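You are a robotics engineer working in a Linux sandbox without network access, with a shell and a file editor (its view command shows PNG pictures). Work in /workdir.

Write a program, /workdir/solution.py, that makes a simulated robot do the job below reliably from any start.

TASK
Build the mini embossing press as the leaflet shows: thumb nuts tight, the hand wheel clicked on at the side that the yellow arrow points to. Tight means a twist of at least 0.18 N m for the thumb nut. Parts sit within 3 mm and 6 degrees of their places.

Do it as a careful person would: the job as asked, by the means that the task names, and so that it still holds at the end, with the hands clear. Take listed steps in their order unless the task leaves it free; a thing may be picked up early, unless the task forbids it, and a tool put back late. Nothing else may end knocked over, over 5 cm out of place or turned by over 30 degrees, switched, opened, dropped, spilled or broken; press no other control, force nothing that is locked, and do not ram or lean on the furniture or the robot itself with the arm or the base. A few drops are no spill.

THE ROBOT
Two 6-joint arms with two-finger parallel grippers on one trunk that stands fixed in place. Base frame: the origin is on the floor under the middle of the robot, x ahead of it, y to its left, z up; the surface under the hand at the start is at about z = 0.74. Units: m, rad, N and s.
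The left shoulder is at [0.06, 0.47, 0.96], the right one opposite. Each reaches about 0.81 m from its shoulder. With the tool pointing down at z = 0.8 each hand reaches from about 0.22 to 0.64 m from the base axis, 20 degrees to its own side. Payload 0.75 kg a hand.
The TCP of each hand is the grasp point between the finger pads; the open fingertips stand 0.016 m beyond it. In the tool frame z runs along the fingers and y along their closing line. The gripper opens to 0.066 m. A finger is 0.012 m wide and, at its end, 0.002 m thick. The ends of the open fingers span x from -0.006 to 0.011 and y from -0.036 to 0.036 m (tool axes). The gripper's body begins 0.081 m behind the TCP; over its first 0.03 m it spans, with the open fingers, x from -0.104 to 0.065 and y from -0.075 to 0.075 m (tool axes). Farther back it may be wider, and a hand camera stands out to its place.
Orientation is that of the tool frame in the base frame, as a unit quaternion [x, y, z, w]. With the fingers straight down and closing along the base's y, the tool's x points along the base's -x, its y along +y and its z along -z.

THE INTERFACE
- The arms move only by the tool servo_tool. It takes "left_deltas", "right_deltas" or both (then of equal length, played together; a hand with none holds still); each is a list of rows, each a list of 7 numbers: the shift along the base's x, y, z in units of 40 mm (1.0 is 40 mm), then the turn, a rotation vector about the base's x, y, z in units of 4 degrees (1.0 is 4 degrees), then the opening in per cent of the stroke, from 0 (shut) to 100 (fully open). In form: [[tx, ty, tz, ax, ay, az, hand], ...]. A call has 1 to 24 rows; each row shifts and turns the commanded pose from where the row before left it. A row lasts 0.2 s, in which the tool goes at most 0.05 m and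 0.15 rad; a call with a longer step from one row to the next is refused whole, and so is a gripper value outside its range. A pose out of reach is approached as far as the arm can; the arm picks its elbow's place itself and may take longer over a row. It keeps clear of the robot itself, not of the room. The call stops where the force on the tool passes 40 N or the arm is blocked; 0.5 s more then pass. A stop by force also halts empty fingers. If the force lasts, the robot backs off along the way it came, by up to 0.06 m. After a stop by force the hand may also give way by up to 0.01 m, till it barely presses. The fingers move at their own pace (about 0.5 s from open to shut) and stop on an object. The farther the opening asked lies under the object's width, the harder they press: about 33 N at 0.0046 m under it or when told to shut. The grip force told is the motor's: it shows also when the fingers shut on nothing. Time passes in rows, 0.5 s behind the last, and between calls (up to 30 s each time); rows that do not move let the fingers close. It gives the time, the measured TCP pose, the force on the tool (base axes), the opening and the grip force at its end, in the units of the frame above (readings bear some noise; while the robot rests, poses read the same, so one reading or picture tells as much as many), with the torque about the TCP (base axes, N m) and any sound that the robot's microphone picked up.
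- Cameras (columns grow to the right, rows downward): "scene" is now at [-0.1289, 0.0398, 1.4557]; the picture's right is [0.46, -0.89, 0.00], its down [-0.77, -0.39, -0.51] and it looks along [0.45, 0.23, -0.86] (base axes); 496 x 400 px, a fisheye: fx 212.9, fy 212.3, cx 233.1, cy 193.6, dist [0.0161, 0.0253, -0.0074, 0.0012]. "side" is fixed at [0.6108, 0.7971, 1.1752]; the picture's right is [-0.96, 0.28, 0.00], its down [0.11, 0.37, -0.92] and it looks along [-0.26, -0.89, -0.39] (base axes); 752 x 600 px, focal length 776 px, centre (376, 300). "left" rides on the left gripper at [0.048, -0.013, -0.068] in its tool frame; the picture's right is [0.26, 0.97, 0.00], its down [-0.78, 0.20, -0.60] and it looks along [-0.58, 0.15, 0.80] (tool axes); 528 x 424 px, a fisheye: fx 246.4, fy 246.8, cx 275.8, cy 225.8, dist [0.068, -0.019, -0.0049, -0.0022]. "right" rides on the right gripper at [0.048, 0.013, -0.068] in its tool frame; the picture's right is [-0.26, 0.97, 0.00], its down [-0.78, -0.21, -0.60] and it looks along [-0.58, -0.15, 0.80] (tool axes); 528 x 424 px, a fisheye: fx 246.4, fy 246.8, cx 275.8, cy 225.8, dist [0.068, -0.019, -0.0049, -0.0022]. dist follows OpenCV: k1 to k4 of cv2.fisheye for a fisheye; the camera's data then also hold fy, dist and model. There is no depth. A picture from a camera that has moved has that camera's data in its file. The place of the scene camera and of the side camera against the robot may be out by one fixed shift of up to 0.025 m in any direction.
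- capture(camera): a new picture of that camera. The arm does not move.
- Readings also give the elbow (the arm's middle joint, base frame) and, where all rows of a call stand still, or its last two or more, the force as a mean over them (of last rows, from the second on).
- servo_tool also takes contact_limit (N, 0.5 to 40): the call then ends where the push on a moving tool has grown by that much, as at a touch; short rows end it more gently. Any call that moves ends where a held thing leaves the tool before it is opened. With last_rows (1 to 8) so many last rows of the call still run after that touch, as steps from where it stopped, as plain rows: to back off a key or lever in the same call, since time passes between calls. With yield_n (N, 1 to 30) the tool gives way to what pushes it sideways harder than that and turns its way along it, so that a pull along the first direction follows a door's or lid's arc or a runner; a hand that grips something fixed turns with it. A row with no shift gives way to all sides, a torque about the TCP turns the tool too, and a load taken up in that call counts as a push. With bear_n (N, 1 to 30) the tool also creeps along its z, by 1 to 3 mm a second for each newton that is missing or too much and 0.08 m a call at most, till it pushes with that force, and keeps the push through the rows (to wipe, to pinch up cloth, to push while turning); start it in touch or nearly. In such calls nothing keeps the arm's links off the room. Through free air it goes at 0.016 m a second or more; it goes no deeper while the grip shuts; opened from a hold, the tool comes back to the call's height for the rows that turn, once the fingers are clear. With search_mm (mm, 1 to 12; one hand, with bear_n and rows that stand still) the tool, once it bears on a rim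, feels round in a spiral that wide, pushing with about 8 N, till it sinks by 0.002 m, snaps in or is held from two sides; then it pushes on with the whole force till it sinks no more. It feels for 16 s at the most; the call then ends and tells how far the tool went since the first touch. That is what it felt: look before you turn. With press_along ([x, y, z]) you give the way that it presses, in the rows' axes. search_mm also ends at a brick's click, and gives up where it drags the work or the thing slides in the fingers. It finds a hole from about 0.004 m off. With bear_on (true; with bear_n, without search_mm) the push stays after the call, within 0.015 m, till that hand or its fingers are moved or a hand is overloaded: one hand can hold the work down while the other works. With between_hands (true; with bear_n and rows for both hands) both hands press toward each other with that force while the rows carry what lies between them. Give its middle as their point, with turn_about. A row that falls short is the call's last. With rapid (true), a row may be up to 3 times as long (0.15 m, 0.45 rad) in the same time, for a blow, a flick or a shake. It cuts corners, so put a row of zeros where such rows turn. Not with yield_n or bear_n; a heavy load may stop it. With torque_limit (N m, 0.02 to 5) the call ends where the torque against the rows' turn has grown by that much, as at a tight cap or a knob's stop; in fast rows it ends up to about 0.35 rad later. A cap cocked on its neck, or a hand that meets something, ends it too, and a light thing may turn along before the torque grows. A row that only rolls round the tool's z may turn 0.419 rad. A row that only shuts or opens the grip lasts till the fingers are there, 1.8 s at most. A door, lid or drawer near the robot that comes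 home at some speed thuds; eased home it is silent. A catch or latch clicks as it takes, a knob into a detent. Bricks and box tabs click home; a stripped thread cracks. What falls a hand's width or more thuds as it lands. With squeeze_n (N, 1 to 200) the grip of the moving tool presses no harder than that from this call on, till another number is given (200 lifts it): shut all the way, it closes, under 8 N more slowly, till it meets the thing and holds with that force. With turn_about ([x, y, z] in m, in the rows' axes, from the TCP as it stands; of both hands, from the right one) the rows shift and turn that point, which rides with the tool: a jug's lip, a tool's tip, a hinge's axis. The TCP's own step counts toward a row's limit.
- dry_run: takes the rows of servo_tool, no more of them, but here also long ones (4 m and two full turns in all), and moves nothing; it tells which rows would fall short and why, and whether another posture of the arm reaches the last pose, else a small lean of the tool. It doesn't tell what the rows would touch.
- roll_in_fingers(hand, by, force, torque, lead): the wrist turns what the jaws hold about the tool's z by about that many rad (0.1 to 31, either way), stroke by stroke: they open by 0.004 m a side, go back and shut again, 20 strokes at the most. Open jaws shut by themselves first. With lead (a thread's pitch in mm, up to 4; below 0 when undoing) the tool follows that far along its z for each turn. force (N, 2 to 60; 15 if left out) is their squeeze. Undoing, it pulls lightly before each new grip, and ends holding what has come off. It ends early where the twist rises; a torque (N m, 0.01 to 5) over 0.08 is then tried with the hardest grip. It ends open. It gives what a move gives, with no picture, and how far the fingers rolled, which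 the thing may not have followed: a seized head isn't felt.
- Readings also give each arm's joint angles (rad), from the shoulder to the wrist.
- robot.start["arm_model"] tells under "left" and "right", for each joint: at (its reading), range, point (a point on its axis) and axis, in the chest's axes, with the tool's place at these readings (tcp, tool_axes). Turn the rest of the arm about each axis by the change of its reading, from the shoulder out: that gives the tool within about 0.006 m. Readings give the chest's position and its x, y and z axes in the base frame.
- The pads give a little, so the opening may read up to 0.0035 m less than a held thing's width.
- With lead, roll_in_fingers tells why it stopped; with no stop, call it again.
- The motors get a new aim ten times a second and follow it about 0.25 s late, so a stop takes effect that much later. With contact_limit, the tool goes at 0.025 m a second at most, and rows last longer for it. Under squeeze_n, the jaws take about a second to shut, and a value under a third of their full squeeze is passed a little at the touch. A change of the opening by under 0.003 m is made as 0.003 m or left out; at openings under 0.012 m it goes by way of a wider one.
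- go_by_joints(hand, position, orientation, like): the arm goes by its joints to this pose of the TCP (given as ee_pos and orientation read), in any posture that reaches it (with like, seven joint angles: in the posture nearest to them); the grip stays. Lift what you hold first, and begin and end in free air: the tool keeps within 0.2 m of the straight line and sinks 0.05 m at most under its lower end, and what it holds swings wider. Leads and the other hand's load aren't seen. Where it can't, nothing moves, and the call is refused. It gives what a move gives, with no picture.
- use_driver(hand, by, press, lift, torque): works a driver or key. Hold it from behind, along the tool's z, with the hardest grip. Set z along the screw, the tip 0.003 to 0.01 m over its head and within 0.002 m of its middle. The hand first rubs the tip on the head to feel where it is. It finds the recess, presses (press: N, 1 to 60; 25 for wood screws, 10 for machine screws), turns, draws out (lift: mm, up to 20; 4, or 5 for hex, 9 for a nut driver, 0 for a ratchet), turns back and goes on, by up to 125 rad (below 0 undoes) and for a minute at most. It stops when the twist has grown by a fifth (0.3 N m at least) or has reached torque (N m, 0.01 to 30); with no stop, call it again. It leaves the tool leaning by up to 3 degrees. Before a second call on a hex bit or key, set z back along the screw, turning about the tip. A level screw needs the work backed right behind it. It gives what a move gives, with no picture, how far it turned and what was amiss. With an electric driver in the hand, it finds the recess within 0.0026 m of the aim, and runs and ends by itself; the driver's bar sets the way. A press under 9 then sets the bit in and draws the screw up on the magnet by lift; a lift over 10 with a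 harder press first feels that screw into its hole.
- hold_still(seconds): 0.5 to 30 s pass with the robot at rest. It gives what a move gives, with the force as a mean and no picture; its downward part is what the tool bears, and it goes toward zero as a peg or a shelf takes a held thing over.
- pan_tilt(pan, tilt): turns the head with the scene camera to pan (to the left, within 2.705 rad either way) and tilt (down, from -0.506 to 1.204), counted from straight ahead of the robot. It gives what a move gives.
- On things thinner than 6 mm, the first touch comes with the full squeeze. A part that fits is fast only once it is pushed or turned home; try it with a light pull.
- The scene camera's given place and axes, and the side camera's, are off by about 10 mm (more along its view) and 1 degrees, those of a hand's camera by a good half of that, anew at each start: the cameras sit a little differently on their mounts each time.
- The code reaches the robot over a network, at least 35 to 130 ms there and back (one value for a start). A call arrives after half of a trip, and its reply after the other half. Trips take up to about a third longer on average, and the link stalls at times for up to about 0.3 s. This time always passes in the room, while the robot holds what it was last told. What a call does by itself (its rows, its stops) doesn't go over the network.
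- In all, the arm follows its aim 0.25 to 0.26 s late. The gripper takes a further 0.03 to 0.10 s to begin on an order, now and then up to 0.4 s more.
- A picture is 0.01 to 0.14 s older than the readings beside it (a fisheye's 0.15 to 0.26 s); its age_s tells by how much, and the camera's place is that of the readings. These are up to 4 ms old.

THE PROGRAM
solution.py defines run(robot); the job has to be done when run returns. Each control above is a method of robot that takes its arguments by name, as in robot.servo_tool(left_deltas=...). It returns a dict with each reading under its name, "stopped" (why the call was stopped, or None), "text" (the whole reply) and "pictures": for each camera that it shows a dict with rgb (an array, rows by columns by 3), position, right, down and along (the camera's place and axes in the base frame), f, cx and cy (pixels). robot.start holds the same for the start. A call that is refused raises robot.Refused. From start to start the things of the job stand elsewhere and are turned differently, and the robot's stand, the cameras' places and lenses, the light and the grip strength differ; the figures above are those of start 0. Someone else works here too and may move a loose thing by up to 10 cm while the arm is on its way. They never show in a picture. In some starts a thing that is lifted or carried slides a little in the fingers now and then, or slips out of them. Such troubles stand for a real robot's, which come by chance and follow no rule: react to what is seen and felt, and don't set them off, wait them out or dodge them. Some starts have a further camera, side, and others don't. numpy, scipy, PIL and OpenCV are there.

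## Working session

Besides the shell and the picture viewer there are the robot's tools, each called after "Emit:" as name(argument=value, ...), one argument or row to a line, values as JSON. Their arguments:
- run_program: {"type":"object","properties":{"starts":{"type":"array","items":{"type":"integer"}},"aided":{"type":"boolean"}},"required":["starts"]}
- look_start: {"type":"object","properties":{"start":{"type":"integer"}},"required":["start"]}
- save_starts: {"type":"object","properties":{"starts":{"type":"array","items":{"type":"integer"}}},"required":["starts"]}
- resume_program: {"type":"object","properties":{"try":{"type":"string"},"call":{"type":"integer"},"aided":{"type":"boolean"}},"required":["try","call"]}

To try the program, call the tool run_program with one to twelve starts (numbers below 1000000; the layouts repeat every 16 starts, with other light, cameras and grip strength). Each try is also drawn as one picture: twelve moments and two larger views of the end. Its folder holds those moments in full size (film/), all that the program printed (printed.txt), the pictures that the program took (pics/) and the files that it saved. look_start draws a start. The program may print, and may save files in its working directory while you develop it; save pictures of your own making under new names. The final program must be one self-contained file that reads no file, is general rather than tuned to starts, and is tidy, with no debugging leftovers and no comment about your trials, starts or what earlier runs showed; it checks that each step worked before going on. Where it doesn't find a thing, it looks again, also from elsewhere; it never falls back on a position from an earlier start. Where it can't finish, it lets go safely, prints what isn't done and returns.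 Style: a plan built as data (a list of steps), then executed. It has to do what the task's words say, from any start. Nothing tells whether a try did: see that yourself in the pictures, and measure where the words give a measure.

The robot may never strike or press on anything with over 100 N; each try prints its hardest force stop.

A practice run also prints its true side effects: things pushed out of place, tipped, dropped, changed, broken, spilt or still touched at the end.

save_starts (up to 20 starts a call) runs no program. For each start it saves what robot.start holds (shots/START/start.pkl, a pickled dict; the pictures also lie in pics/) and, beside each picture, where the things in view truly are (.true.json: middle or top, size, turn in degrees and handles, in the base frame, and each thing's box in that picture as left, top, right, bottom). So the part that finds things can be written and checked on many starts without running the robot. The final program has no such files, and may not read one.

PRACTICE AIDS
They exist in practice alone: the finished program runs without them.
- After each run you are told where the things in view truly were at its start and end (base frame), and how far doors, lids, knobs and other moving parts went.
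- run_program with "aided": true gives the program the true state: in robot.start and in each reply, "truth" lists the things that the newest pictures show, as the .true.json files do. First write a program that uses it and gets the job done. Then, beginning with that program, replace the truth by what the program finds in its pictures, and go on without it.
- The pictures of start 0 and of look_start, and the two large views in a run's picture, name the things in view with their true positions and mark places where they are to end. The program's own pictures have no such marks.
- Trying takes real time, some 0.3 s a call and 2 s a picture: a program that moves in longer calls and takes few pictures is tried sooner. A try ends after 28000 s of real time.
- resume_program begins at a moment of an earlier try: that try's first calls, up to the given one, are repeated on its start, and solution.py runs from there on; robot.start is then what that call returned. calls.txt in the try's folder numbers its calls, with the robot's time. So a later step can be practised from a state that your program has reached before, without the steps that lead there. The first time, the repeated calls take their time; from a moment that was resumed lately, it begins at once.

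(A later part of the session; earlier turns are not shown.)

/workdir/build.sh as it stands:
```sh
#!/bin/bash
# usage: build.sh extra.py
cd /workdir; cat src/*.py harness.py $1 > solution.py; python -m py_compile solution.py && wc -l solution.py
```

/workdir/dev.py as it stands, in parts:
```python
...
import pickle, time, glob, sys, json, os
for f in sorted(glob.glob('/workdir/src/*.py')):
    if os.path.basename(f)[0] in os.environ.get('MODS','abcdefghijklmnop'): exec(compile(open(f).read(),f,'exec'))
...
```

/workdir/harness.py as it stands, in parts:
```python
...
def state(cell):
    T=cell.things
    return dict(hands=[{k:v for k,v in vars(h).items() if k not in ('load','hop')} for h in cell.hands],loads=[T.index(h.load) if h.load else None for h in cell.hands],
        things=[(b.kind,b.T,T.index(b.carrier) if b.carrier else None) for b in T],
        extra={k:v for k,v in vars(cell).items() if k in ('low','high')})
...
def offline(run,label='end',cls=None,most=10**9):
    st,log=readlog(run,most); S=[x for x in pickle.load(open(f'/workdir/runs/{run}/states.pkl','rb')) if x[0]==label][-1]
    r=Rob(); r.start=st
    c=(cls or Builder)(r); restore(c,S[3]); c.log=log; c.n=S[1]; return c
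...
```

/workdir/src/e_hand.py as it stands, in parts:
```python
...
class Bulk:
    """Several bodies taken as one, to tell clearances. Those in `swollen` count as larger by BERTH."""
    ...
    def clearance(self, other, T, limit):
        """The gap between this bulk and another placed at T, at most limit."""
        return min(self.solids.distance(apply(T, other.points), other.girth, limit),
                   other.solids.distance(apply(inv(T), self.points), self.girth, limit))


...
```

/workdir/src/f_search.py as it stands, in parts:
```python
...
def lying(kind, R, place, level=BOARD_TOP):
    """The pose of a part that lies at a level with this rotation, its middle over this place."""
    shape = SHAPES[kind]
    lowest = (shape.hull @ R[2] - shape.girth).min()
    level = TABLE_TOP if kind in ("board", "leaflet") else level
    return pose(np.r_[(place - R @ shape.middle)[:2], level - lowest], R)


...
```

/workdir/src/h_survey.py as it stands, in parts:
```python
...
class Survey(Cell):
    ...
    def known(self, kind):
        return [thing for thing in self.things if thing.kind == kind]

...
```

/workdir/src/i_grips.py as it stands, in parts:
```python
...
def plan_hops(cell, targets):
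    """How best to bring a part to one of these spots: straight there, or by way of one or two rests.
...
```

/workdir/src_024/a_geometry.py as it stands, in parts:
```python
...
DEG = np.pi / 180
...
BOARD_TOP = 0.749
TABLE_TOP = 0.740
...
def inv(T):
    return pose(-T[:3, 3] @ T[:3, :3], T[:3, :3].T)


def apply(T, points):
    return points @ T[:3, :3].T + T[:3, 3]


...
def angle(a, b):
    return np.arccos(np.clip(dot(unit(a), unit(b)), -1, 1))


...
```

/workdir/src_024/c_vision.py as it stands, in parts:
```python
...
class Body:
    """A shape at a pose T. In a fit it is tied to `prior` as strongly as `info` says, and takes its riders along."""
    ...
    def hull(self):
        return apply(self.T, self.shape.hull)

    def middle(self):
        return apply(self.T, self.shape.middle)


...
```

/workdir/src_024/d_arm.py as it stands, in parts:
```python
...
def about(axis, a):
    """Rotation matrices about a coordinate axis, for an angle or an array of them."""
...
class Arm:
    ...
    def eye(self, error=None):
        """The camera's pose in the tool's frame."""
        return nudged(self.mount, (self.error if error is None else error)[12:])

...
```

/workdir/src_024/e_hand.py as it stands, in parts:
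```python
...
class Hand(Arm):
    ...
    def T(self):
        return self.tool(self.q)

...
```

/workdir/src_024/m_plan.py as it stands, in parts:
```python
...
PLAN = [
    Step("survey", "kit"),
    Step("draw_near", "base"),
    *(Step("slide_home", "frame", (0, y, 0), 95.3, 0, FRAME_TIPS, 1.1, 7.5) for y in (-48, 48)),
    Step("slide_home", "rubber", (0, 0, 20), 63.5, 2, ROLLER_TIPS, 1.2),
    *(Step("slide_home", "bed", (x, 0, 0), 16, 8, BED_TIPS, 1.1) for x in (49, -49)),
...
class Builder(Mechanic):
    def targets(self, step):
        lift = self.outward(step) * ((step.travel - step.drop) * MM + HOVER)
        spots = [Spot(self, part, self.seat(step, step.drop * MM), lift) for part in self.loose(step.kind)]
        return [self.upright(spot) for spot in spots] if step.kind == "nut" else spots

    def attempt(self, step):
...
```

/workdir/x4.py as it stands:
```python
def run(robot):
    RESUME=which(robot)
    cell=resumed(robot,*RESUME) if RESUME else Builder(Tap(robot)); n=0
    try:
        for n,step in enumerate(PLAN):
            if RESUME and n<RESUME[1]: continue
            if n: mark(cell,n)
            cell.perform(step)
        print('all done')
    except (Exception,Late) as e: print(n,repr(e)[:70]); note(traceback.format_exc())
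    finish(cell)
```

```bash
cd /workdir; cat > t87.py <<'E'
from dry import *
import copy
dev.note=lambda *a:None; globals()['note']=dev.note
rng=np.random.default_rng(int(sys.argv[1]))
for run in sys.argv[2:]:
    c=offline(run,1,Dry,0); del c.log; c.robot.log=[]; c.robot.t=0
    for n,step in enumerate(PLAN):
        if n<1: continue
        c.step=step
        if step.travel:
            S=copy.deepcopy(state(c))
            for trial in range(3):
                hops,_=plan_hops(c,c.targets(step)) if not trial else (hops0,0)
                if not trial: hops0=hops; k=c.things.index(hops[0].source.part) if hops else None
                if k is None: break
                part=c.things[k]; T0=part.T; board=c.known('board')[0]
                for _ in range(200):
                    d=about(2,rng.uniform(0,7))@X*rng.uniform(.05,.1); mid=Body(part.kind,T0).middle()+d
                    l=np.abs(apply(inv(board.T),mid)[:2]); R=about(2,rng.uniform(-.3,.3))@T0[:3,:3]
                    part.T=lying(part.kind,R,mid,BOARD_TOP if (l<[.16,.33]).all() else TABLE_TOP)
                    W=Bulk([t for t in c.things if t is not part and t.kind!='board'])
                    edge=np.abs(apply(inv(board.T),part.hull())[:,:2])<[.16,.33]
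                    if W.clearance(Bulk([part]),np.eye(4),.02)>=.008 and (edge.all() or not edge.all(1).any()): break
                t=time.time(); h,cost=plan_hops(c,c.targets(step))
                print(run,n,step.kind,np.round(part.middle()*1000),'NOWAY' if not h else [x.hand.name[0]+str(round(angle(x.target.T[:3,:3]@x.leave[:3,2],-Z)/DEG)) for x in h],round(cost,1),round(time.time()-t),'other' if h and h[0].source.part is not part else '',flush=True)
                if not h or cost>9: pickle.dump((run,n,state(c)),open(f'/workdir/v/noway_{run}_{n}_{trial}.pkl','wb'))
                part.T=T0
        try: c.attempt(step)
        except Trouble as e: print(run,n,'FAIL',e,flush=True); break
E
./build.sh x4.py; mkdir -p mc; cp -r src mc/; sed "s|/workdir/src/|/workdir/mc/src/|" dev.py > mc/dev.py; cp dry.py t87.py mc/; cd mc; OMP_NUM_THREADS=1 nohup nice -n 19 python t87.py 1 024_start64 024_start65 024_start68 024_start69 024_start70 024_start71 024_start72 024_start73 024_start75 024_start76 024_start77 024_start79 > mc1.txt 2>&1 &
sleep 60; cat /workdir/mc/mc1.txt
```

```text
2610 solution.py
024_start64 2 frame [449. 114. 788.] ['l24'] 0.4 0 
024_start64 2 frame [481. 154. 788.] ['l30'] 0.4 0 
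024_start64 2 frame [488. 130. 788.] ['l30'] 0.3 0 
024_start64 3 frame [504. 160. 788.] ['l6'] 0.2 0 
024_start64 3 frame [468. 182. 788.] ['l6'] 0.2 1 
024_start64 3 frame [520. 261. 788.] ['l6'] 0.2 0 
024_start64 4 rubber [402. 251. 765.] ['l0'] 0.2 1 
024_start64 4 rubber [422. 223. 765.] ['l0'] 0.2 1 
024_start64 4 rubber [433. 239. 765.] ['l0'] 0.2 1 
024_start64 5 bed [ 667. -305.  758.] ['r18'] 2.5 14 
024_start64 5 bed [ 647. -257.  758.] ['r18'] 2.8 15 
```

Emit:
run_program(
  starts=[81,82,83,84,86,87,88,89,90,91,92,94],
)

```text
start 81: the program ran to its end; ended at 2121 s after 985 calls; force stops 0; side effects: none; picture: runs/025_start81/film.png
truly, at the start (base frame, m): side frame middle [0.535, 0.205, 0.788], turned -90.0 degrees; bearing block middle [0.294, 0.089, 0.761], turned 90.0 degrees; feed bed middle [0.51, 0.399, 0.766], turned -25.0 degrees; side frame middle [0.535, 0.263, 0.788], turned -90.0 degrees; bearing block middle [0.559, 0.319, 0.761], turned -80.0 degrees; feed bed middle [0.514, -0.199, 0.766], turned 25.0 degrees; rubber roller middle [0.349, 0.275, 0.765], turned 4.0 degrees; steel roller middle [0.349, -0.115, 0.765], turned 4.0 degrees; top bridge middle [0.535, -0.08, 0.774], turned -90.0 degrees; thumb nut middle [0.393, 0.214, 0.756], turned 82.0 degrees; thumb nut middle [0.34, 0.045, 0.756], turned -90.0 degrees; thumb nut middle [0.447, -0.054, 0.756], turned 149.0 degrees; thumb nut middle [0.436, -0.138, 0.756], turned 165.0 degrees; hand wheel middle [0.425, -0.189, 0.775], turned 14.0 degrees; grey project board middle [0.45, 0.08, 0.753], turned -90.0 degrees; press base middle [0.485, 0.08, 0.805], turned -90.0 degrees
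truly, at the end (base frame, m): side frame middle [0.412, 0.16, 0.804], turned -89.0 degrees; bearing block middle [0.411, 0.16, 0.803], turned 91.0 degrees; feed bed middle [0.462, 0.111, 0.782], turned 91.0 degrees; side frame middle [0.413, 0.063, 0.804], turned -89.0 degrees; bearing block middle [0.413, 0.062, 0.803], turned 91.0 degrees; feed bed middle [0.364, 0.111, 0.782], turned 91.0 degrees; rubber roller middle [0.412, 0.111, 0.785], turned -180.0 degrees; steel roller middle [0.412, 0.102, 0.822], turned 179.0 degrees; top bridge middle [0.413, 0.111, 0.851], turned -89.0 degrees; thumb nut middle [0.385, 0.159, 0.86], turned -85.0 degrees; thumb nut middle [0.386, 0.063, 0.86], turned -107.0 degrees; thumb nut middle [0.439, 0.159, 0.86], turned 125.0 degrees; thumb nut middle [0.44, 0.063, 0.86], turned 151.0 degrees; hand wheel middle [0.414, 0.035, 0.822], turned 1.0 degrees; press base middle [0.412, 0.111, 0.805], turned -89.0 degrees; grey project board middle [0.45, 0.081, 0.753], turned -90.0 degrees
all done

start 82: the program ran to its end; ended at 2022 s after 924 calls; force stops 0; side effects: none; picture: runs/025_start82/film.png
truly, at the start (base frame, m): side frame middle [0.585, 0.055, 0.788], turned -90.0 degrees; bearing block middle [0.472, 0.208, 0.761], turned 120.0 degrees; feed bed middle [0.606, 0.208, 0.766], turned -113.0 degrees; side frame middle [0.585, 0.113, 0.788], turned -90.0 degrees; bearing block middle [0.375, -0.035, 0.761], turned -78.0 degrees; feed bed middle [0.552, -0.38, 0.766], turned 6.0 degrees; rubber roller middle [0.399, 0.125, 0.765], turned 4.0 degrees; steel roller middle [0.399, -0.265, 0.765], turned 4.0 degrees; top bridge middle [0.611, -0.284, 0.771], turned -1.0 degrees; thumb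 nut middle [0.42, 0.04, 0.756], turned 0.0 degrees; thumb nut middle [0.39, -0.105, 0.756], turned -90.0 degrees; thumb nut middle [0.506, -0.243, 0.756], turned -23.0 degrees; thumb nut middle [0.454, -0.263, 0.756], turned -170.0 degrees; hand wheel middle [0.475, -0.339, 0.775], turned 15.0 degrees; grey project board middle [0.5, -0.07, 0.753], turned -90.0 degrees; press base middle [0.535, -0.07, 0.805], turned -90.0 degrees
truly, at the end (base frame, m): side frame middle [0.431, -0.155, 0.804], turned 94.0 degrees; bearing block middle [0.424, -0.058, 0.803], turned 94.0 degrees; feed bed middle [0.379, -0.11, 0.782], turned -86.0 degrees; side frame middle [0.424, -0.059, 0.804], turned -86.0 degrees; bearing block middle [0.431, -0.156, 0.803], turned -86.0 degrees; feed bed middle [0.476, -0.104, 0.782], turned 94.0 degrees; rubber roller middle [0.428, -0.107, 0.785], turned -176.0 degrees; steel roller middle [0.428, -0.116, 0.822], turned 11.0 degrees; top bridge middle [0.428, -0.107, 0.851], turned -86.0 degrees; thumb nut middle [0.451, -0.057, 0.86], turned 77.0 degrees; thumb nut middle [0.398, -0.061, 0.86], turned 34.0 degrees; thumb nut middle [0.404, -0.157, 0.86], turned 170.0 degrees; thumb nut middle [0.458, -0.153, 0.86], turned 78.0 degrees; hand wheel middle [0.433, -0.183, 0.822], turned 14.0 degrees; press base middle [0.428, -0.107, 0.805], turned -86.0 degrees; grey project board middle [0.5, -0.07, 0.753], turned -90.0 degrees
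all done

start 83: the program ran to its end; ended at 2020 s after 926 calls; force stops 0; side effects: none; picture: runs/025_start83/film.png
truly, at the start (base frame, m): side frame middle [0.535, 0.055, 0.788], turned -90.0 degrees; bearing block middle [0.632, -0.043, 0.75], turned 67.0 degrees; feed bed middle [0.456, 0.249, 0.766], turned -84.0 degrees; side frame middle [0.535, 0.113, 0.788], turned -90.0 degrees; bearing block middle [0.593, 0.283, 0.75], turned -20.0 degrees; feed bed middle [0.589, -0.451, 0.757], turned -51.0 degrees; rubber roller middle [0.349, 0.125, 0.765], turned 4.0 degrees; steel roller middle [0.349, -0.266, 0.765], turned 4.0 degrees; top bridge middle [0.535, -0.23, 0.774], turned -90.0 degrees; thumb nut middle [0.307, -0.006, 0.756], turned 42.0 degrees; thumb nut middle [0.298, -0.086, 0.756], turned -45.0 degrees; thumb nut middle [0.465, -0.203, 0.756], turned 59.0 degrees; thumb nut middle [0.403, -0.238, 0.756], turned 115.0 degrees; hand wheel middle [0.425, -0.339, 0.775], turned 14.0 degrees; grey project board middle [0.45, -0.07, 0.753], turned -90.0 degrees; press base middle [0.485, -0.07, 0.805], turned -90.0 degrees
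truly, at the end (base frame, m): side frame middle [0.38, -0.033, 0.804], turned -91.0 degrees; bearing block middle [0.38, -0.033, 0.803], turned -91.0 degrees; feed bed middle [0.331, -0.082, 0.782], turned 89.0 degrees; side frame middle [0.379, -0.13, 0.804], turned -91.0 degrees; bearing block middle [0.378, -0.131, 0.803], turned -91.0 degrees; feed bed middle [0.428, -0.082, 0.782], turned 89.0 degrees; rubber roller middle [0.38, -0.082, 0.785], turned 0.0 degrees; steel roller middle [0.379, -0.091, 0.822], turned 1.0 degrees; top bridge middle [0.38, -0.082, 0.851], turned 89.0 degrees; thumb nut middle [0.353, -0.033, 0.86], turned 158.0 degrees; thumb nut middle [0.407, -0.034, 0.86], turned 73.0 degrees; thumb nut middle [0.352, -0.129, 0.86], turned 151.0 degrees; thumb nut middle [0.406, -0.13, 0.86], turned -138.0 degrees; hand wheel middle [0.379, -0.158, 0.822], turned 0.0 degrees; press base middle [0.38, -0.082, 0.805], turned -91.0 degrees; grey project board middle [0.449, -0.07, 0.753], turned -90.0 degrees
all done

start 84: the program ran to its end; ended at 1853 s after 824 calls; force stops 0; side effects: none; picture: runs/025_start84/film.png
truly, at the start (base frame, m): side frame middle [0.535, 0.155, 0.788], turned -90.0 degrees; bearing block middle [0.631, 0.049, 0.75], turned 73.0 degrees; feed bed middle [0.492, 0.348, 0.766], turned 113.0 degrees; side frame middle [0.535, 0.213, 0.788], turned -90.0 degrees; bearing block middle [0.596, 0.27, 0.761], turned -42.0 degrees; feed bed middle [0.55, -0.29, 0.766], turned 94.0 degrees; rubber roller middle [0.349, 0.225, 0.765], turned 4.0 degrees; steel roller middle [0.349, -0.166, 0.765], turned 4.0 degrees; top bridge middle [0.577, -0.159, 0.771], turned -115.0 degrees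; thumb nut middle [0.314, 0.11, 0.756], turned -54.0 degrees; thumb nut middle [0.294, 0.048, 0.756], turned 34.0 degrees; thumb nut middle [0.435, -0.095, 0.756], turned -90.0 degrees; thumb nut middle [0.412, -0.182, 0.756], turned 38.0 degrees; hand wheel middle [0.425, -0.239, 0.775], turned 15.0 degrees; grey project board middle [0.45, 0.03, 0.753], turned -90.0 degrees; press base middle [0.485, 0.03, 0.805], turned -90.0 degrees
truly, at the end (base frame, m): side frame middle [0.409, 0.053, 0.804], turned -91.0 degrees; bearing block middle [0.409, 0.053, 0.803], turned -91.0 degrees; feed bed middle [0.457, 0.004, 0.782], turned -91.0 degrees; side frame middle [0.408, -0.044, 0.804], turned -91.0 degrees; bearing block middle [0.408, -0.044, 0.803], turned -90.0 degrees; feed bed middle [0.359, 0.005, 0.782], turned 90.0 degrees; rubber roller middle [0.408, 0.005, 0.785], turned 178.0 degrees; steel roller middle [0.408, -0.005, 0.822], turned -1.0 degrees; top bridge middle [0.409, 0.004, 0.851], turned -90.0 degrees; thumb nut middle [0.382, 0.053, 0.86], turned -131.0 degrees; thumb nut middle [0.435, -0.044, 0.86], turned 75.0 degrees; thumb nut middle [0.436, 0.052, 0.86], turned 119.0 degrees; thumb nut middle [0.381, -0.043, 0.86], turned -72.0 degrees; hand wheel middle [0.407, -0.072, 0.822], turned 179.0 degrees; grey project board middle [0.45, 0.03, 0.753], turned -90.0 degrees; press base middle [0.409, 0.005, 0.805], turned -91.0 degrees
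all done

start 86: the program ran to its end; ended at 1929 s after 856 calls; force stops 0; side effects: none; picture: runs/025_start86/film.png
truly, at the start (base frame, m): side frame middle [0.535, 0.155, 0.788], turned -90.0 degrees; bearing block middle [0.627, 0.043, 0.753], turned 98.0 degrees; feed bed middle [0.625, 0.263, 0.764], turned -89.0 degrees; side frame middle [0.535, 0.213, 0.788], turned -90.0 degrees; bearing block middle [0.468, 0.323, 0.761], turned -103.0 degrees; feed bed middle [0.547, -0.324, 0.763], turned -126.0 degrees; rubber roller middle [0.349, 0.225, 0.765], turned 4.0 degrees; steel roller middle [0.349, -0.165, 0.765], turned 4.0 degrees; top bridge middle [0.544, -0.201, 0.771], turned -178.0 degrees; thumb nut middle [0.297, 0.12, 0.756], turned 70.0 degrees; thumb nut middle [0.313, 0.01, 0.756], turned -32.0 degrees; thumb nut middle [0.459, -0.084, 0.756], turned -173.0 degrees; thumb nut middle [0.405, -0.134, 0.756], turned 139.0 degrees; hand wheel middle [0.425, -0.239, 0.775], turned 15.0 degrees; grey project board middle [0.45, 0.03, 0.753], turned -90.0 degrees; press base middle [0.485, 0.03, 0.805], turned -90.0 degrees
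truly, at the end (base frame, m): side frame middle [0.38, -0.047, 0.804], turned -88.0 degrees; bearing block middle [0.376, 0.05, 0.803], turned 92.0 degrees; feed bed middle [0.329, 0.0, 0.782], turned -88.0 degrees; side frame middle [0.376, 0.05, 0.804], turned -88.0 degrees; bearing block middle [0.38, -0.048, 0.803], turned 92.0 degrees; feed bed middle [0.426, 0.002, 0.782], turned 92.0 degrees; rubber roller middle [0.378, 0.0, 0.785], turned 23.0 degrees; steel roller middle [0.378, -0.008, 0.822], turned 2.0 degrees; top bridge middle [0.378, 0.001, 0.851], turned 92.0 degrees; thumb nut middle [0.349, 0.048, 0.86], turned 65.0 degrees; thumb nut middle [0.403, 0.05, 0.86], turned -13.0 degrees; thumb nut middle [0.406, -0.046, 0.86], turned -75.0 degrees; thumb nut middle [0.353, -0.048, 0.86], turned 87.0 degrees; hand wheel middle [0.381, -0.075, 0.822], turned 180.0 degrees; press base middle [0.378, 0.001, 0.805], turned -88.0 degrees; grey project board middle [0.45, 0.03, 0.753], turned -90.0 degrees
all done

start 87: the program ran to its end; ended at 1500 s after 674 calls; force stops 0; side effects: none; picture: runs/025_start87/film.png
truly, at the start (base frame, m): side frame middle [0.535, 0.155, 0.788], turned -90.0 degrees; bearing block middle [0.512, 0.292, 0.761], turned -71.0 degrees; feed bed middle [0.572, 0.3, 0.766], turned -82.0 degrees; side frame middle [0.535, 0.213, 0.788], turned -90.0 degrees; bearing block middle [0.527, 0.39, 0.75], turned 4.0 degrees; feed bed middle [0.515, -0.284, 0.766], turned 85.0 degrees; rubber roller middle [0.349, 0.225, 0.765], turned 4.0 degrees; steel roller middle [0.349, -0.166, 0.765], turned 4.0 degrees; top bridge middle [0.603, -0.156, 0.769], turned -93.0 degrees; thumb nut middle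 [0.304, 0.015, 0.756], turned -112.0 degrees; thumb nut middle [0.33, -0.056, 0.756], turned 32.0 degrees; thumb nut middle [0.435, -0.095, 0.756], turned -90.0 degrees; thumb nut middle [0.414, -0.145, 0.756], turned -14.0 degrees; hand wheel middle [0.425, -0.239, 0.775], turned 15.0 degrees; grey project board middle [0.45, 0.03, 0.753], turned -90.0 degrees; press base middle [0.485, 0.03, 0.805], turned -90.0 degrees
truly, at the end (base frame, m): side frame middle [0.377, 0.055, 0.804], turned -91.0 degrees; bearing block middle [0.512, 0.292, 0.761], turned -71.0 degrees; feed bed middle [0.572, 0.3, 0.766], turned -82.0 degrees; side frame middle [0.376, -0.041, 0.804], turned -91.0 degrees; bearing block middle [0.527, 0.39, 0.75], turned 4.0 degrees; feed bed middle [0.426, 0.005, 0.782], turned 89.0 degrees; rubber roller middle [0.376, 0.007, 0.785], turned -1.0 degrees; steel roller middle [0.348, -0.166, 0.765], turned 4.0 degrees; top bridge middle [0.603, -0.156, 0.769], turned -93.0 degrees; thumb nut middle [0.434, 0.211, 0.756], turned -71.0 degrees; thumb nut middle [0.31, -0.277, 0.756], turned 53.0 degrees; thumb nut middle [0.435, -0.095, 0.756], turned -90.0 degrees; thumb nut middle [0.414, -0.145, 0.756], turned -14.0 degrees; hand wheel middle [0.425, -0.239, 0.776], turned -179.0 degrees; press base middle [0.377, 0.007, 0.805], turned -91.0 degrees; grey project board middle [0.45, 0.03, 0.753], turned -90.0 degrees
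6 Trouble('no way to bring the bed to its place')

start 88: the program ran to its end; ended at 1712 s after 784 calls; force stops 0; side effects: none; picture: runs/025_start88/film.png
truly, at the start (base frame, m): side frame middle [0.485, 0.055, 0.788], turned -90.0 degrees; bearing block middle [0.39, 0.284, 0.752], turned -97.0 degrees; feed bed middle [0.434, 0.179, 0.766], turned 163.0 degrees; side frame middle [0.485, 0.113, 0.788], turned -90.0 degrees; bearing block middle [0.266, 0.02, 0.761], turned 175.0 degrees; feed bed middle [0.385, -0.455, 0.757], turned 120.0 degrees; rubber roller middle [0.299, 0.125, 0.765], turned 4.0 degrees; steel roller middle [0.299, -0.266, 0.765], turned 4.0 degrees; top bridge middle [0.545, -0.353, 0.767], turned 179.0 degrees; thumb nut middle [0.309, 0.036, 0.756], turned -112.0 degrees; thumb nut middle [0.264, -0.146, 0.756], turned -128.0 degrees; thumb nut middle [0.462, -0.228, 0.756], turned -118.0 degrees; thumb nut middle [0.385, -0.255, 0.756], turned -90.0 degrees; hand wheel middle [0.375, -0.339, 0.775], turned 14.0 degrees; press base middle [0.435, -0.07, 0.805], turned -90.0 degrees; grey project board middle [0.4, -0.07, 0.753], turned -90.0 degrees
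truly, at the end (base frame, m): side frame middle [0.393, -0.136, 0.804], turned -88.0 degrees; bearing block middle [0.389, -0.039, 0.803], turned -88.0 degrees; feed bed middle [0.341, -0.089, 0.782], turned -88.0 degrees; side frame middle [0.389, -0.039, 0.804], turned -88.0 degrees; bearing block middle [0.392, -0.136, 0.803], turned -88.0 degrees; feed bed middle [0.439, -0.085, 0.782], turned 92.0 degrees; rubber roller middle [0.391, -0.086, 0.785], turned -178.0 degrees; steel roller middle [0.299, -0.266, 0.765], turned 4.0 degrees; top bridge middle [0.545, -0.353, 0.767], turned 179.0 degrees; thumb nut middle [0.309, 0.036, 0.756], turned -112.0 degrees; thumb nut middle [0.264, -0.146, 0.756], turned -128.0 degrees; thumb nut middle [0.462, -0.228, 0.756], turned -118.0 degrees; thumb nut middle [0.385, -0.255, 0.756], turned -90.0 degrees; hand wheel middle [0.375, -0.339, 0.776], turned -1.0 degrees; press base middle [0.39, -0.088, 0.805], turned -88.0 degrees; grey project board middle [0.4, -0.07, 0.753], turned -90.0 degrees
9 Trouble('no way to bring the steel to its place')

start 89: the program ran to its end; ended at 2110 s after 939 calls; force stops 0; side effects: none; picture: runs/025_start89/film.png
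truly, at the start (base frame, m): side frame middle [0.535, 0.155, 0.788], turned -90.0 degrees; bearing block middle [0.323, -0.046, 0.761], turned -135.0 degrees; feed bed middle [0.432, 0.274, 0.766], turned 154.0 degrees; side frame middle [0.535, 0.213, 0.788], turned -90.0 degrees; bearing block middle [0.298, 0.108, 0.761], turned -29.0 degrees; feed bed middle [0.497, -0.337, 0.757], turned -12.0 degrees; rubber roller middle [0.349, 0.225, 0.765], turned 4.0 degrees; steel roller middle [0.349, -0.165, 0.765], turned 4.0 degrees; top bridge middle [0.545, -0.176, 0.773], turned 101.0 degrees; thumb nut middle [0.347, 0.139, 0.756], turned -63.0 degrees; thumb nut middle [0.321, 0.01, 0.756], turned 2.0 degrees; thumb nut middle [0.435, -0.095, 0.756], turned -90.0 degrees; thumb nut middle [0.401, -0.169, 0.756], turned -135.0 degrees; hand wheel middle [0.425, -0.239, 0.775], turned 14.0 degrees; grey project board middle [0.45, 0.03, 0.753], turned -90.0 degrees; press base middle [0.485, 0.03, 0.805], turned -90.0 degrees
truly, at the end (base frame, m): side frame middle [0.399, -0.04, 0.804], turned -90.0 degrees; bearing block middle [0.399, -0.04, 0.803], turned 90.0 degrees; feed bed middle [0.35, 0.009, 0.782], turned 90.0 degrees; side frame middle [0.399, 0.057, 0.804], turned -90.0 degrees; bearing block middle [0.398, 0.058, 0.803], turned -90.0 degrees; feed bed middle [0.448, 0.009, 0.782], turned -90.0 degrees; rubber roller middle [0.398, 0.009, 0.785], turned 20.0 degrees; steel roller middle [0.399, 0.0, 0.822], turned 0.0 degrees; top bridge middle [0.399, 0.01, 0.851], turned 90.0 degrees; thumb nut middle [0.372, 0.057, 0.86], turned 56.0 degrees; thumb nut middle [0.426, -0.039, 0.86], turned 77.0 degrees; thumb nut middle [0.426, 0.057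, 0.86], turned 18.0 degrees; thumb nut middle [0.372, -0.039, 0.86], turned -6.0 degrees; hand wheel middle [0.4, -0.067, 0.822], turned 179.0 degrees; press base middle [0.399, 0.009, 0.805], turned -90.0 degrees
all done

start 90: the program ran to its end; ended at 2116 s after 896 calls; force stops 0; side effects: none; picture: runs/025_start90/film.png
truly, at the start (base frame, m): side frame middle [0.485, 0.155, 0.788], turned -90.0 degrees; bearing block middle [0.373, 0.271, 0.761], turned 150.0 degrees; feed bed middle [0.567, 0.332, 0.765], turned 130.0 degrees; side frame middle [0.485, 0.213, 0.788], turned -90.0 degrees; bearing block middle [0.556, 0.18, 0.761], turned -151.0 degrees; feed bed middle [0.468, -0.307, 0.765], turned -116.0 degrees; rubber roller middle [0.299, 0.225, 0.765], turned 4.0 degrees; steel roller middle [0.299, -0.166, 0.765], turned 4.0 degrees; top bridge middle [0.529, -0.109, 0.772], turned -160.0 degrees; thumb nut middle [0.272, 0.012, 0.756], turned 41.0 degrees; thumb nut middle [0.264, -0.054, 0.756], turned 9.0 degrees; thumb nut middle [0.373, -0.071, 0.756], turned -147.0 degrees; thumb nut middle [0.347, -0.155, 0.756], turned -113.0 degrees; hand wheel middle [0.375, -0.239, 0.775], turned 14.0 degrees; press base middle [0.435, 0.03, 0.805], turned -90.0 degrees; grey project board middle [0.4, 0.03, 0.753], turned -90.0 degrees
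truly, at the end (base frame, m): side frame middle [0.394, 0.063, 0.804], turned -89.0 degrees; bearing block middle [0.396, -0.034, 0.803], turned 91.0 degrees; feed bed middle [0.443, 0.016, 0.782], turned 91.0 degrees; side frame middle [0.396, -0.034, 0.804], turned -89.0 degrees; bearing block middle [0.393, 0.063, 0.803], turned -89.0 degrees; feed bed middle [0.346, 0.013, 0.782], turned 91.0 degrees; rubber roller middle [0.394, 0.015, 0.785], turned 4.0 degrees; steel roller middle [0.395, 0.005, 0.822], turned 2.0 degrees; top bridge middle [0.395, 0.014, 0.851], turned -89.0 degrees; thumb nut middle [0.421, 0.063, 0.86], turned 57.0 degrees; thumb nut middle [0.367, 0.062, 0.86], turned -9.0 degrees; thumb nut middle [0.369, -0.034, 0.86], turned 38.0 degrees; thumb nut middle [0.423, -0.033, 0.86], turned 153.0 degrees; hand wheel middle [0.397, -0.062, 0.822], turned 2.0 degrees; grey project board middle [0.4, 0.03, 0.753], turned -90.0 degrees; press base middle [0.395, 0.014, 0.805], turned -89.0 degrees
all done

start 91: the program ran to its end; ended at 1907 s after 849 calls; force stops 0; side effects: none; picture: runs/025_start91/film.png
truly, at the start (base frame, m): side frame middle [0.485, 0.005, 0.788], turned -90.0 degrees; bearing block middle [0.342, 0.09, 0.761], turned 109.0 degrees; feed bed middle [0.417, 0.202, 0.766], turned 26.0 degrees; side frame middle [0.485, 0.063, 0.788], turned -90.0 degrees; bearing block middle [0.491, 0.206, 0.761], turned -161.0 degrees; feed bed middle [0.536, -0.412, 0.766], turned -49.0 degrees; rubber roller middle [0.299, 0.075, 0.765], turned 4.0 degrees; steel roller middle [0.299, -0.316, 0.765], turned 4.0 degrees; top bridge middle [0.485, -0.28, 0.774], turned -90.0 degrees; thumb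 nut middle [0.296, -0.064, 0.756], turned 51.0 degrees; thumb nut middle [0.279, -0.206, 0.756], turned -75.0 degrees; thumb nut middle [0.36, -0.282, 0.756], turned -166.0 degrees; thumb nut middle [0.418, -0.326, 0.756], turned 79.0 degrees; hand wheel middle [0.375, -0.389, 0.775], turned 14.0 degrees; press base middle [0.435, -0.12, 0.805], turned -90.0 degrees; grey project board middle [0.4, -0.12, 0.753], turned -90.0 degrees
truly, at the end (base frame, m): side frame middle [0.416, -0.178, 0.804], turned -93.0 degrees; bearing block middle [0.415, -0.179, 0.803], turned 87.0 degrees; feed bed middle [0.37, -0.127, 0.782], turned -93.0 degrees; side frame middle [0.421, -0.081, 0.804], turned -93.0 degrees; bearing block middle [0.421, -0.081, 0.803], turned 87.0 degrees; feed bed middle [0.467, -0.133, 0.782], turned 87.0 degrees; rubber roller middle [0.418, -0.13, 0.785], turned -3.0 degrees; steel roller middle [0.418, -0.139, 0.822], turned 175.0 degrees; top bridge middle [0.418, -0.13, 0.851], turned 87.0 degrees; thumb nut middle [0.394, -0.081, 0.86], turned 89.0 degrees; thumb nut middle [0.443, -0.179, 0.86], turned -55.0 degrees; thumb nut middle [0.448, -0.084, 0.86], turned -120.0 degrees; thumb nut middle [0.389, -0.176, 0.86], turned 113.0 degrees; hand wheel middle [0.414, -0.206, 0.822], turned 177.0 degrees; press base middle [0.419, -0.13, 0.805], turned -93.0 degrees; grey project board middle [0.4, -0.12, 0.753], turned -90.0 degrees
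all done

start 92: the program ran to its end; ended at 2144 s after 932 calls; force stops 0; side effects: none; picture: runs/025_start92/film.png
truly, at the start (base frame, m): side frame middle [0.535, 0.155, 0.788], turned -90.0 degrees; bearing block middle [0.389, 0.324, 0.761], turned 110.0 degrees; feed bed middle [0.458, 0.338, 0.766], turned -19.0 degrees; side frame middle [0.535, 0.213, 0.788], turned -90.0 degrees; bearing block middle [0.296, 0.247, 0.761], turned -46.0 degrees; feed bed middle [0.403, -0.359, 0.757], turned 51.0 degrees; rubber roller middle [0.349, 0.225, 0.765], turned 4.0 degrees; steel roller middle [0.349, -0.166, 0.765], turned 4.0 degrees; top bridge middle [0.535, -0.13, 0.774], turned -90.0 degrees; thumb nut middle [0.334, 0.1, 0.756], turned 83.0 degrees; thumb nut middle [0.355, -0.071, 0.756], turned -104.0 degrees; thumb nut middle [0.435, -0.095, 0.756], turned -90.0 degrees; thumb nut middle [0.465, -0.159, 0.756], turned 120.0 degrees; hand wheel middle [0.425, -0.239, 0.775], turned 14.0 degrees; grey project board middle [0.45, 0.03, 0.753], turned -90.0 degrees; press base middle [0.485, 0.03, 0.805], turned -90.0 degrees
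truly, at the end (base frame, m): side frame middle [0.382, -0.033, 0.804], turned -91.0 degrees; bearing block middle [0.383, 0.064, 0.803], turned -91.0 degrees; feed bed middle [0.431, 0.014, 0.782], turned -91.0 degrees; side frame middle [0.383, 0.064, 0.804], turned -91.0 degrees; bearing block middle [0.382, -0.034, 0.803], turned 89.0 degrees; feed bed middle [0.334, 0.016, 0.782], turned -90.0 degrees; rubber roller middle [0.382, 0.016, 0.785], turned 173.0 degrees; steel roller middle [0.382, 0.006, 0.822], turned -1.0 degrees; top bridge middle [0.383, 0.015, 0.851], turned -91.0 degrees; thumb nut middle [0.356, 0.064, 0.86], turned 82.0 degrees; thumb nut middle [0.409, -0.033, 0.86], turned 37.0 degrees; thumb nut middle [0.41, 0.063, 0.86], turned 171.0 degrees; thumb nut middle [0.355, -0.032, 0.86], turned 164.0 degrees; hand wheel middle [0.381, -0.061, 0.822], turned -1.0 degrees; press base middle [0.383, 0.016, 0.805], turned -91.0 degrees; grey project board middle [0.45, 0.03, 0.753], turned -90.0 degrees
all done

start 94: the program ran to its end; ended at 1963 s after 872 calls; force stops 0; side effects: none; picture: runs/025_start94/film.png
truly, at the start (base frame, m): side frame middle [0.535, 0.205, 0.788], turned -90.0 degrees; bearing block middle [0.579, 0.299, 0.761], turned 92.0 degrees; feed bed middle [0.595, 0.396, 0.766], turned 34.0 degrees; side frame middle [0.535, 0.263, 0.788], turned -90.0 degrees; bearing block middle [0.603, 0.009, 0.761], turned 37.0 degrees; feed bed middle [0.444, -0.265, 0.764], turned -40.0 degrees; rubber roller middle [0.349, 0.275, 0.765], turned 4.0 degrees; steel roller middle [0.349, -0.116, 0.765], turned 4.0 degrees; top bridge middle [0.56, -0.09, 0.774], turned 152.0 degrees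; thumb nut middle [0.33, 0.085, 0.756], turned -4.0 degrees; thumb nut middle [0.34, 0.045, 0.756], turned -90.0 degrees; thumb nut middle [0.435, -0.045, 0.756], turned -90.0 degrees; thumb nut middle [0.458, -0.13, 0.756], turned 77.0 degrees; hand wheel middle [0.425, -0.189, 0.775], turned 15.0 degrees; grey project board middle [0.45, 0.08, 0.753], turned -90.0 degrees; press base middle [0.485, 0.08, 0.805], turned -90.0 degrees
truly, at the end (base frame, m): side frame middle [0.378, 0.14, 0.804], turned -89.0 degrees; bearing block middle [0.379, 0.042, 0.803], turned -89.0 degrees; feed bed middle [0.427, 0.092, 0.782], turned -89.0 degrees; side frame middle [0.379, 0.043, 0.804], turned -89.0 degrees; bearing block middle [0.377, 0.14, 0.803], turned 91.0 degrees; feed bed middle [0.329, 0.091, 0.782], turned 91.0 degrees; rubber roller middle [0.378, 0.091, 0.785], turned -180.0 degrees; steel roller middle [0.378, 0.082, 0.822], turned 1.0 degrees; top bridge middle [0.378, 0.091, 0.851], turned 90.0 degrees; thumb nut middle [0.406, 0.044, 0.86], turned -102.0 degrees; thumb nut middle [0.352, 0.043, 0.86], turned -137.0 degrees; thumb nut middle [0.405, 0.14, 0.86], turned 21.0 degrees; thumb nut middle [0.351, 0.139, 0.86], turned -126.0 degrees; hand wheel middle [0.379, 0.015, 0.822], turned 180.0 degrees; press base middle [0.378, 0.091, 0.805], turned -89.0 degrees; grey project board middle [0.449, 0.081, 0.753], turned -90.0 degrees
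all done
```

```bash
cd /workdir; for s in 87 88; do grep "STEP\|TROUBLE\|MARK\|lack\|review\|DRAW" runs/025_start$s/notes.txt | cut -c1-130 | tail -32; echo; done; wc -l mc/mc1.txt; grep "NOWAY\|FAIL" mc/mc1.txt; awk '$(NF-1)>7 || ($NF=="other" && $(NF-2)>7)' mc/mc1.txt | grep -v NOWAY
```

```text
STEP bed (49, 0, 0) ['right12'] 2.14 568 254
MARK 6 284 628.8 cpu 104 02:20 345
STEP bed (-49, 0, 0) [] 14.0 629 284
TROUBLE no way to bring the bed to its place 284      raise Trouble("no way to bring the " + step.kind + " to its place") <run_pat
  lacking {'bed': 1}
  lacking {'bed': 1} 14
  lacking {'bed': 1} 27
  lacking {'bed': 1} 36
STEP bed (-49, 0, 0) [] 14.0 854 381
TROUBLE no way to bring the bed to its place 381      raise Trouble("no way to bring the " + step.kind + " to its place") <run_pat
  review block 0.68 0.71
  lacking {'bed': 1}
  lacking {'bed': 1} 14
  lacking {'bed': 1} 27
  lacking {'bed': 1} 36
STEP bed (-49, 0, 0) [] 14.0 1075 479
TROUBLE no way to bring the bed to its place 479      raise Trouble("no way to bring the " + step.kind + " to its place") <run_pat
  review block 0.71 0.74
  lacking {'bed': 1}
  lacking {'bed': 1} 14
  lacking {'bed': 1} 28
  lacking {'bed': 1} 36
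STEP bed (-49, 0, 0) [] 14.0 1293 576
TROUBLE no way to bring the bed to its place 576      raise Trouble("no way to bring the " + step.kind + " to its place") <run_pat
  review block 0.71 0.72
  lacking {'bed': 1}
  lacking {'bed': 1} 14
  lacking {'bed': 1} 27
  lacking {'bed': 1} 36
STEP bed (-49, 0, 0) [] 14.0 1497 672
TROUBLE no way to bring the bed to its place 672      raise Trouble("no way to bring the " + step.kind + " to its place") <run_pat
MARK end 674 1499.5 cpu 232 02:41 360

TROUBLE no way to bring the steel to its place 369      raise Trouble("no way to bring the " + step.kind + " to its place") <run_p
  lacking {'steel': 1}
  lacking {'steel': 1} 14
  lacking {'steel': 1} 27
  lacking {} 34
STEP steel (0, 0, 56.4) ['left26'] 0.47 960 451
  review steel 0.47 0.53
  review steel 0.48 0.53
TROUBLE the steel has been moved 456      self.take(hops[0])     ~~~~~~~~~^^^^^^^^^   File "solution.py", line 1913, in take     s
  review steel 0.33 0.35
  lacking {'steel': 1}
  lacking {'steel': 1} 14
  lacking {'steel': 1} 26
  lacking {'steel': 1} 36
STEP steel (0, 0, 56.4) [] 14.0 1221 563
TROUBLE no way to bring the steel to its place 563      raise Trouble("no way to bring the " + step.kind + " to its place") <run_p
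  lacking {'steel': 1}
  lacking {'steel': 1} 14
  lacking {'steel': 1} 26
  lacking {} 35
STEP steel (0, 0, 56.4) ['right1'] 4.62 1409 648
  review steel 0.7 0.66
  review steel 0.71 0.7
TROUBLE the steel is not properly in the hand 660      self.take(hops[0])     ~~~~~~~~~^^^^^^^^^   File "solution.py", line 1917, 
  review steel 0.48 0.58
  lacking {'steel': 1}
  lacking {'steel': 1} 14
  lacking {'steel': 1} 28
  lacking {'steel': 1} 39
STEP steel (0, 0, 56.4) [] 14.0 1709 782
TROUBLE no way to bring the steel to its place 782      raise Trouble("no way to bring the " + step.kind + " to its place") <run_p
MARK end 784 1711.9 cpu 255 02:45 407

504 mc/mc1.txt
024_start68 8 block [654. -23. 751.] NOWAY 14.0 1 
024_start68 8 block [685.  56. 751.] NOWAY 14.0 1 
024_start71 10 bridge [655. -66. 764.] NOWAY 14.0 0 
024_start71 10 bridge [ 658. -119.  764.] NOWAY 14.0 0 
024_start71 10 bridge [ 656. -116.  764.] NOWAY 14.0 0 
024_start72 4 rubber [221. 134. 756.] NOWAY 14.0 46 
024_start64 8 block [680. 152. 752.] ['l54'] 8.4 4 
024_start65 7 block [266. 143. 752.] ['l0'] 0.9 9 other
024_start65 12 nut [450. 196. 757.] ['r6', 'l0'] 2.4 54 other
024_start71 5 bed [660. 276. 758.] ['r12'] 2.2 14 other
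024_start71 5 bed [655. 313. 758.] ['r12'] 2.2 15 other
024_start71 14 nut [348. -84. 757.] ['r30', 'l30', 'l0'] 8.1 14 
024_start71 14 nut [516. -69. 757.] ['r30', 'l42', 'l0'] 8.7 9 
024_start71 14 nut [ 462. -154.  757.] ['r30', 'l30', 'l0'] 8.4 12 
024_start72 7 block [176.  17. 752.] ['l48', 'r0'] 2.6 15 other
024_start73 12 nut [378. -92. 757.] ['l12', 'r0'] 3.1 25 other
024_start73 12 nut [523. -78. 757.] ['l12', 'r0'] 3.1 19 other
```

```bash
cd /workdir; for r in runs/025_*; do echo "== ${r#runs/} $(grep "TROUBLE\|review\|brace None\|STOPPED" $r/notes.txt | cut -c1-60 | sed 's/  */ /g' | awk '{k=$0} k!=p{printf "%s; ", $0} {p=k}' | cut -c1-600)"; done; for r in runs/025_*; do awk '/shove/{s=s" "$0} /FORCED/{s=s" F"} /seated/{if(s)print FILENAME, s, $0; s=""}' $r/notes.txt | sed 's/runs.025_//; s/.notes.txt//; s/shove//g; s/  */ /g'; done | cut -c1-170
```

```text
== 025_start81 TROUBLE the block is not where it should be 298 "solution.p;  review block 0.02 0.06;  review steel 0.68 0.67;  review steel 0.7 0.68;  STOPPED 554 stopped in row 8 (left hand): the torque grew; TROUBLE the arm is held back 652 .py", line 2365, in seat_nu;  STOPPED 699 stopped in row 9 (left hand): the torque grew;  STOPPED 770 stopped in row 6 (left hand): the torque grew;  STOPPED 862 stopped in row 8 (left hand): the torque grew; 
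== 025_start82  review bed 0.7 0.68;  review bed 0.65 0.64;  STOPPED 574 stopped in row 9 (right hand): the torque gre;  STOPPED 647 stopped in row 7 (right hand): the torque gre;  STOPPED 712 stopped in row 8 (right hand): the torque gre;  STOPPED 806 stopped in row 9 (right hand): the torque gre; 
== 025_start83  STOPPED 595 stopped in row 9 (right hand): the torque gre;  STOPPED 662 stopped in row 9 (right hand): the torque gre;  STOPPED 736 stopped in row 7 (right hand): the torque gre;  STOPPED 803 stopped in row 9 (right hand): the torque gre; 
== 025_start84  STOPPED 464 stopped in row 9 (right hand): the torque gre;  STOPPED 529 stopped in row 7 (right hand): the torque gre;  STOPPED 600 stopped in row 9 (left hand): the torque grew;  STOPPED 693 stopped in row 8 (left hand): the torque grew; 
== 025_start86  STOPPED 540 stopped in row 4 (right hand): the torque gre;  STOPPED 607 stopped in row 10 (right hand): the torque gr;  STOPPED 674 stopped in row 9 (left hand): the torque grew;  STOPPED 742 stopped in row 8 (left hand): the torque grew; 
== 025_start87 TROUBLE no way to bring the bed to its place 284 raise ; TROUBLE no way to bring the bed to its place 381 raise ;  review block 0.68 0.71; TROUBLE no way to bring the bed to its place 479 raise ;  review block 0.71 0.74; TROUBLE no way to bring the bed to its place 576 raise ;  review block 0.71 0.72; TROUBLE no way to bring the bed to its place 672 raise ; 
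== 025_start88 TROUBLE no way to bring the steel to its place 369 rais;  review steel 0.47 0.53;  review steel 0.48 0.53; TROUBLE the steel has been moved 456 self.take(hops[0]);  review steel 0.33 0.35; TROUBLE no way to bring the steel to its place 563 rais;  review steel 0.7 0.66;  review steel 0.71 0.7; TROUBLE the steel is not properly in the hand 660 self.;  review steel 0.48 0.58; TROUBLE no way to bring the steel to its place 782 rais; 
== 025_start89  STOPPED 247 stopped in row 6 (left hand): the held thing ; TROUBLE stopped in row 6 (left hand): the held thing left th;  review bed 0.51 0.88;  STOPPED 565 stopped in row 9 (right hand): the torque gre;  STOPPED 661 stopped in row 8 (right hand): the torque gre;  STOPPED 730 stopped in row 7 (left hand): the torque grew;  STOPPED 824 stopped in row 9 (left hand): the torque grew; 
== 025_start90  STOPPED 540 stopped in row 7 (right hand): the torque gre;  STOPPED 620 stopped in row 8 (right hand): the torque gre;  STOPPED 691 stopped in row 8 (left hand): the torque grew;  STOPPED 781 stopped in row 8 (left hand): the torque grew; 
== 025_start91  STOPPED 227 stopped in row 4 (left hand): the held thing ; TROUBLE stopped in row 4 (left hand): the held thing left th;  review bed 0.13 0.21;  STOPPED 546 stopped in row 11 (right hand): the torque gr;  STOPPED 614 stopped in row 9 (right hand): the torque gre;  STOPPED 683 stopped in row 8 (right hand): the torque gre;  STOPPED 750 stopped in row 7 (right hand): the torque gre; 
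== 025_start92 TROUBLE the bed is not where it should be 233 le "solution.p;  review bed 0.03 0.07;  review block 0.72 0.72;  review block 0.7 0.7;  review bed 0.69 0.7;  STOPPED 548 stopped in row 8 (right hand): the torque gre;  STOPPED 629 stopped in row 7 (right hand): the torque gre;  STOPPED 698 stopped in row 8 (left hand): the torque grew;  STOPPED 812 stopped in row 9 (left hand): the torque grew; 
== 025_start94  STOPPED 508 stopped in row 7 (left hand): the torque grew;  STOPPED 577 stopped in row 7 (left hand): the torque grew;  STOPPED 667 stopped in row 8 (left hand): the torque grew;  STOPPED 756 stopped in row 8 (left hand): the torque grew; 
start81 [-0.46 0.14 -1.06] [ 1.41 -9.85 -2.55] [ 0.34 -0.16 0.04] seated [ 0.44 -0.49 -0.23] [-0.81 -0.71 0.72]
start81 [ 0.13 -1.31 -0.32] [-0.76 9.66 0.77] [-0.77 0.27 -0.11] seated [-0.74 1.38 -0.34] [ 2.07 -0.2 -0.83]
start82 [-0.73 1.11 -2.57] [-1.73 -9.39 0.52] [-1.75 -0.51 -0.45] seated [-0.58 -0.67 0.08] [ 0.91 -0.57 0.22]
start82 F [ 1.92 -0.54 -1.84] [ 0.58 -9. 2.25] [ 1.07 -0.14 1.98] seated [-0.29 -0.63 0.01] [ 1.19 -0.08 0.18]
start82 [ 0.72 -0.7 0.21] [-2.89 10.23 -2.34] [-0.58 0.04 0.55] seated [-0.48 0.54 0.26] [-1.19 0.1 -1.2 ]
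start83 [-0.57 -0.48 -2.12] [-1.44 -9.83 -0.08] [-1.34 -0.99 -0.3 ] seated [-0.86 -0.58 0.06] [ 1.27 0.41 -0.3 ]
start83 [ 0.53 -0.2 -0.55] [ 2.19 9.91 -3.44] [ 0.18 -0.08 0.06] seated [0.25 0.86 0.39] [-0.56 0.18 0.89]
start84 [-0.72 -0.38 -1.39] [ 2.56 -10.45 -2.94] [-0.5 -1.03 -2.57] seated [ 0.2 -0.96 0.34] [-0.15 -1.11 -0.01]
start84 [0.44 0.4 0.21] [-1.5 9.18 0.16] [0.47 0.53 1.14] seated [0.21 0.8 0.11] [-1.69 -0.56 0. ]
start86 [-0.2 0.58 -1.84] [ 1.63 -9.86 -2.84] [-0.61 -0. -1.53] seated [ 0.85 -0.93 -0.04] [ 0.18 -0.65 0.13]
start86 [-0.43 1.14 -2.38] [-2.31 9.84 -0.89] [ 0.65 1.19 -0.47] seated [-0.16 0.88 0.23] [0.27 0.05 0.15]
start88 [-0.39 -1.03 -2.92] [-2.34 -9.84 -1.91] [-0.56 -0.53 -1.32] seated [-0.91 -0.51 0.24] [1.64 0.61 0.01]
start88 [0.44 0.36 1. ] [ 2.57 9.48 -1.74] [0.32 0.16 0.01] seated [-0.27 1.03 0.41] [-0.94 -0.08 -0.83]
start89 [ 1.46 0.6 -1.61] [ -2.12 -10.02 -1. ] [ 0.77 -0.72 0.59] seated [-0.79 -0.56 0.19] [1.6 0.28 0.22]
start89 F [-0.64 0.97 -1.74] [-2.35 -9.33 -0.69] [-0.64 0.69 3.43] seated [-0.56 -0.47 0.14] [1.41 0.07 0.37]
start89 [ 1.33 -1.07 -0.82] [-2.03 9.29 0.1 ] [0.7 0.32 1.36] seated [-0.34 0.77 0.21] [ 0.12 -0.37 0.23]
start90 [ 0.34 -1.21 -1.81] [ 3.09 -11.05 -2.53] [-0.79 -1.91 -1.38] seated [ 0.7 -1.03 0.53] [-0.04 -0.14 0.2 ]
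start90 [-0.17 -0.54 -3.29] [-2.63 9.36 -1.61] [0.09 0.28 0.71] seated [-0.31 0.98 -0.42] [ 1.42 -0.44 -0.3 ]
start91 [1.35 0.55 1.36] [-1.75 -9.55 1.89] [ 0.62 -1.37 1.46] seated [-0.3 -0.61 0.33] [-0.31 0.04 0.64]
start91 [-0.71 -1.65 -4.22] [ 2.05 9.78 -2.67] [ 0.28 -0.54 -1.91] seated [-0.25 0.66 -0.14] [-0.54 -0.09 0.3 ]
start92 [-0.93 0.4 -2.03] [ 1.27 -10.03 -2.17] [-1.59 -0.37 -1.84] seated [ 0.33 -0.89 -0.6 ] [ 0.08 0.62 -0.97]
start92 [-0.54 -0.01 -2.27] [-1.27 9.3 -0.74] [-0.84 0.97 -0.14] seated [-0.47 0.72 0.19] [ 0.3 -0.47 0.6 ]
start94 [-0.42 1.09 -1.64] [ 0.17 -10.75 -1.69] [ 0.49 0.6 -1.73] seated [ 0.57 -0.88 0.22] [ 0.43 -0.37 0.74]
start94 [ 1.29 0.07 -1.05] [-0.36 9.7 0.92] [0.89 0.35 0.36] seated [-0.16 0.33 0.37] [-1.41 0.2 0.48]
```

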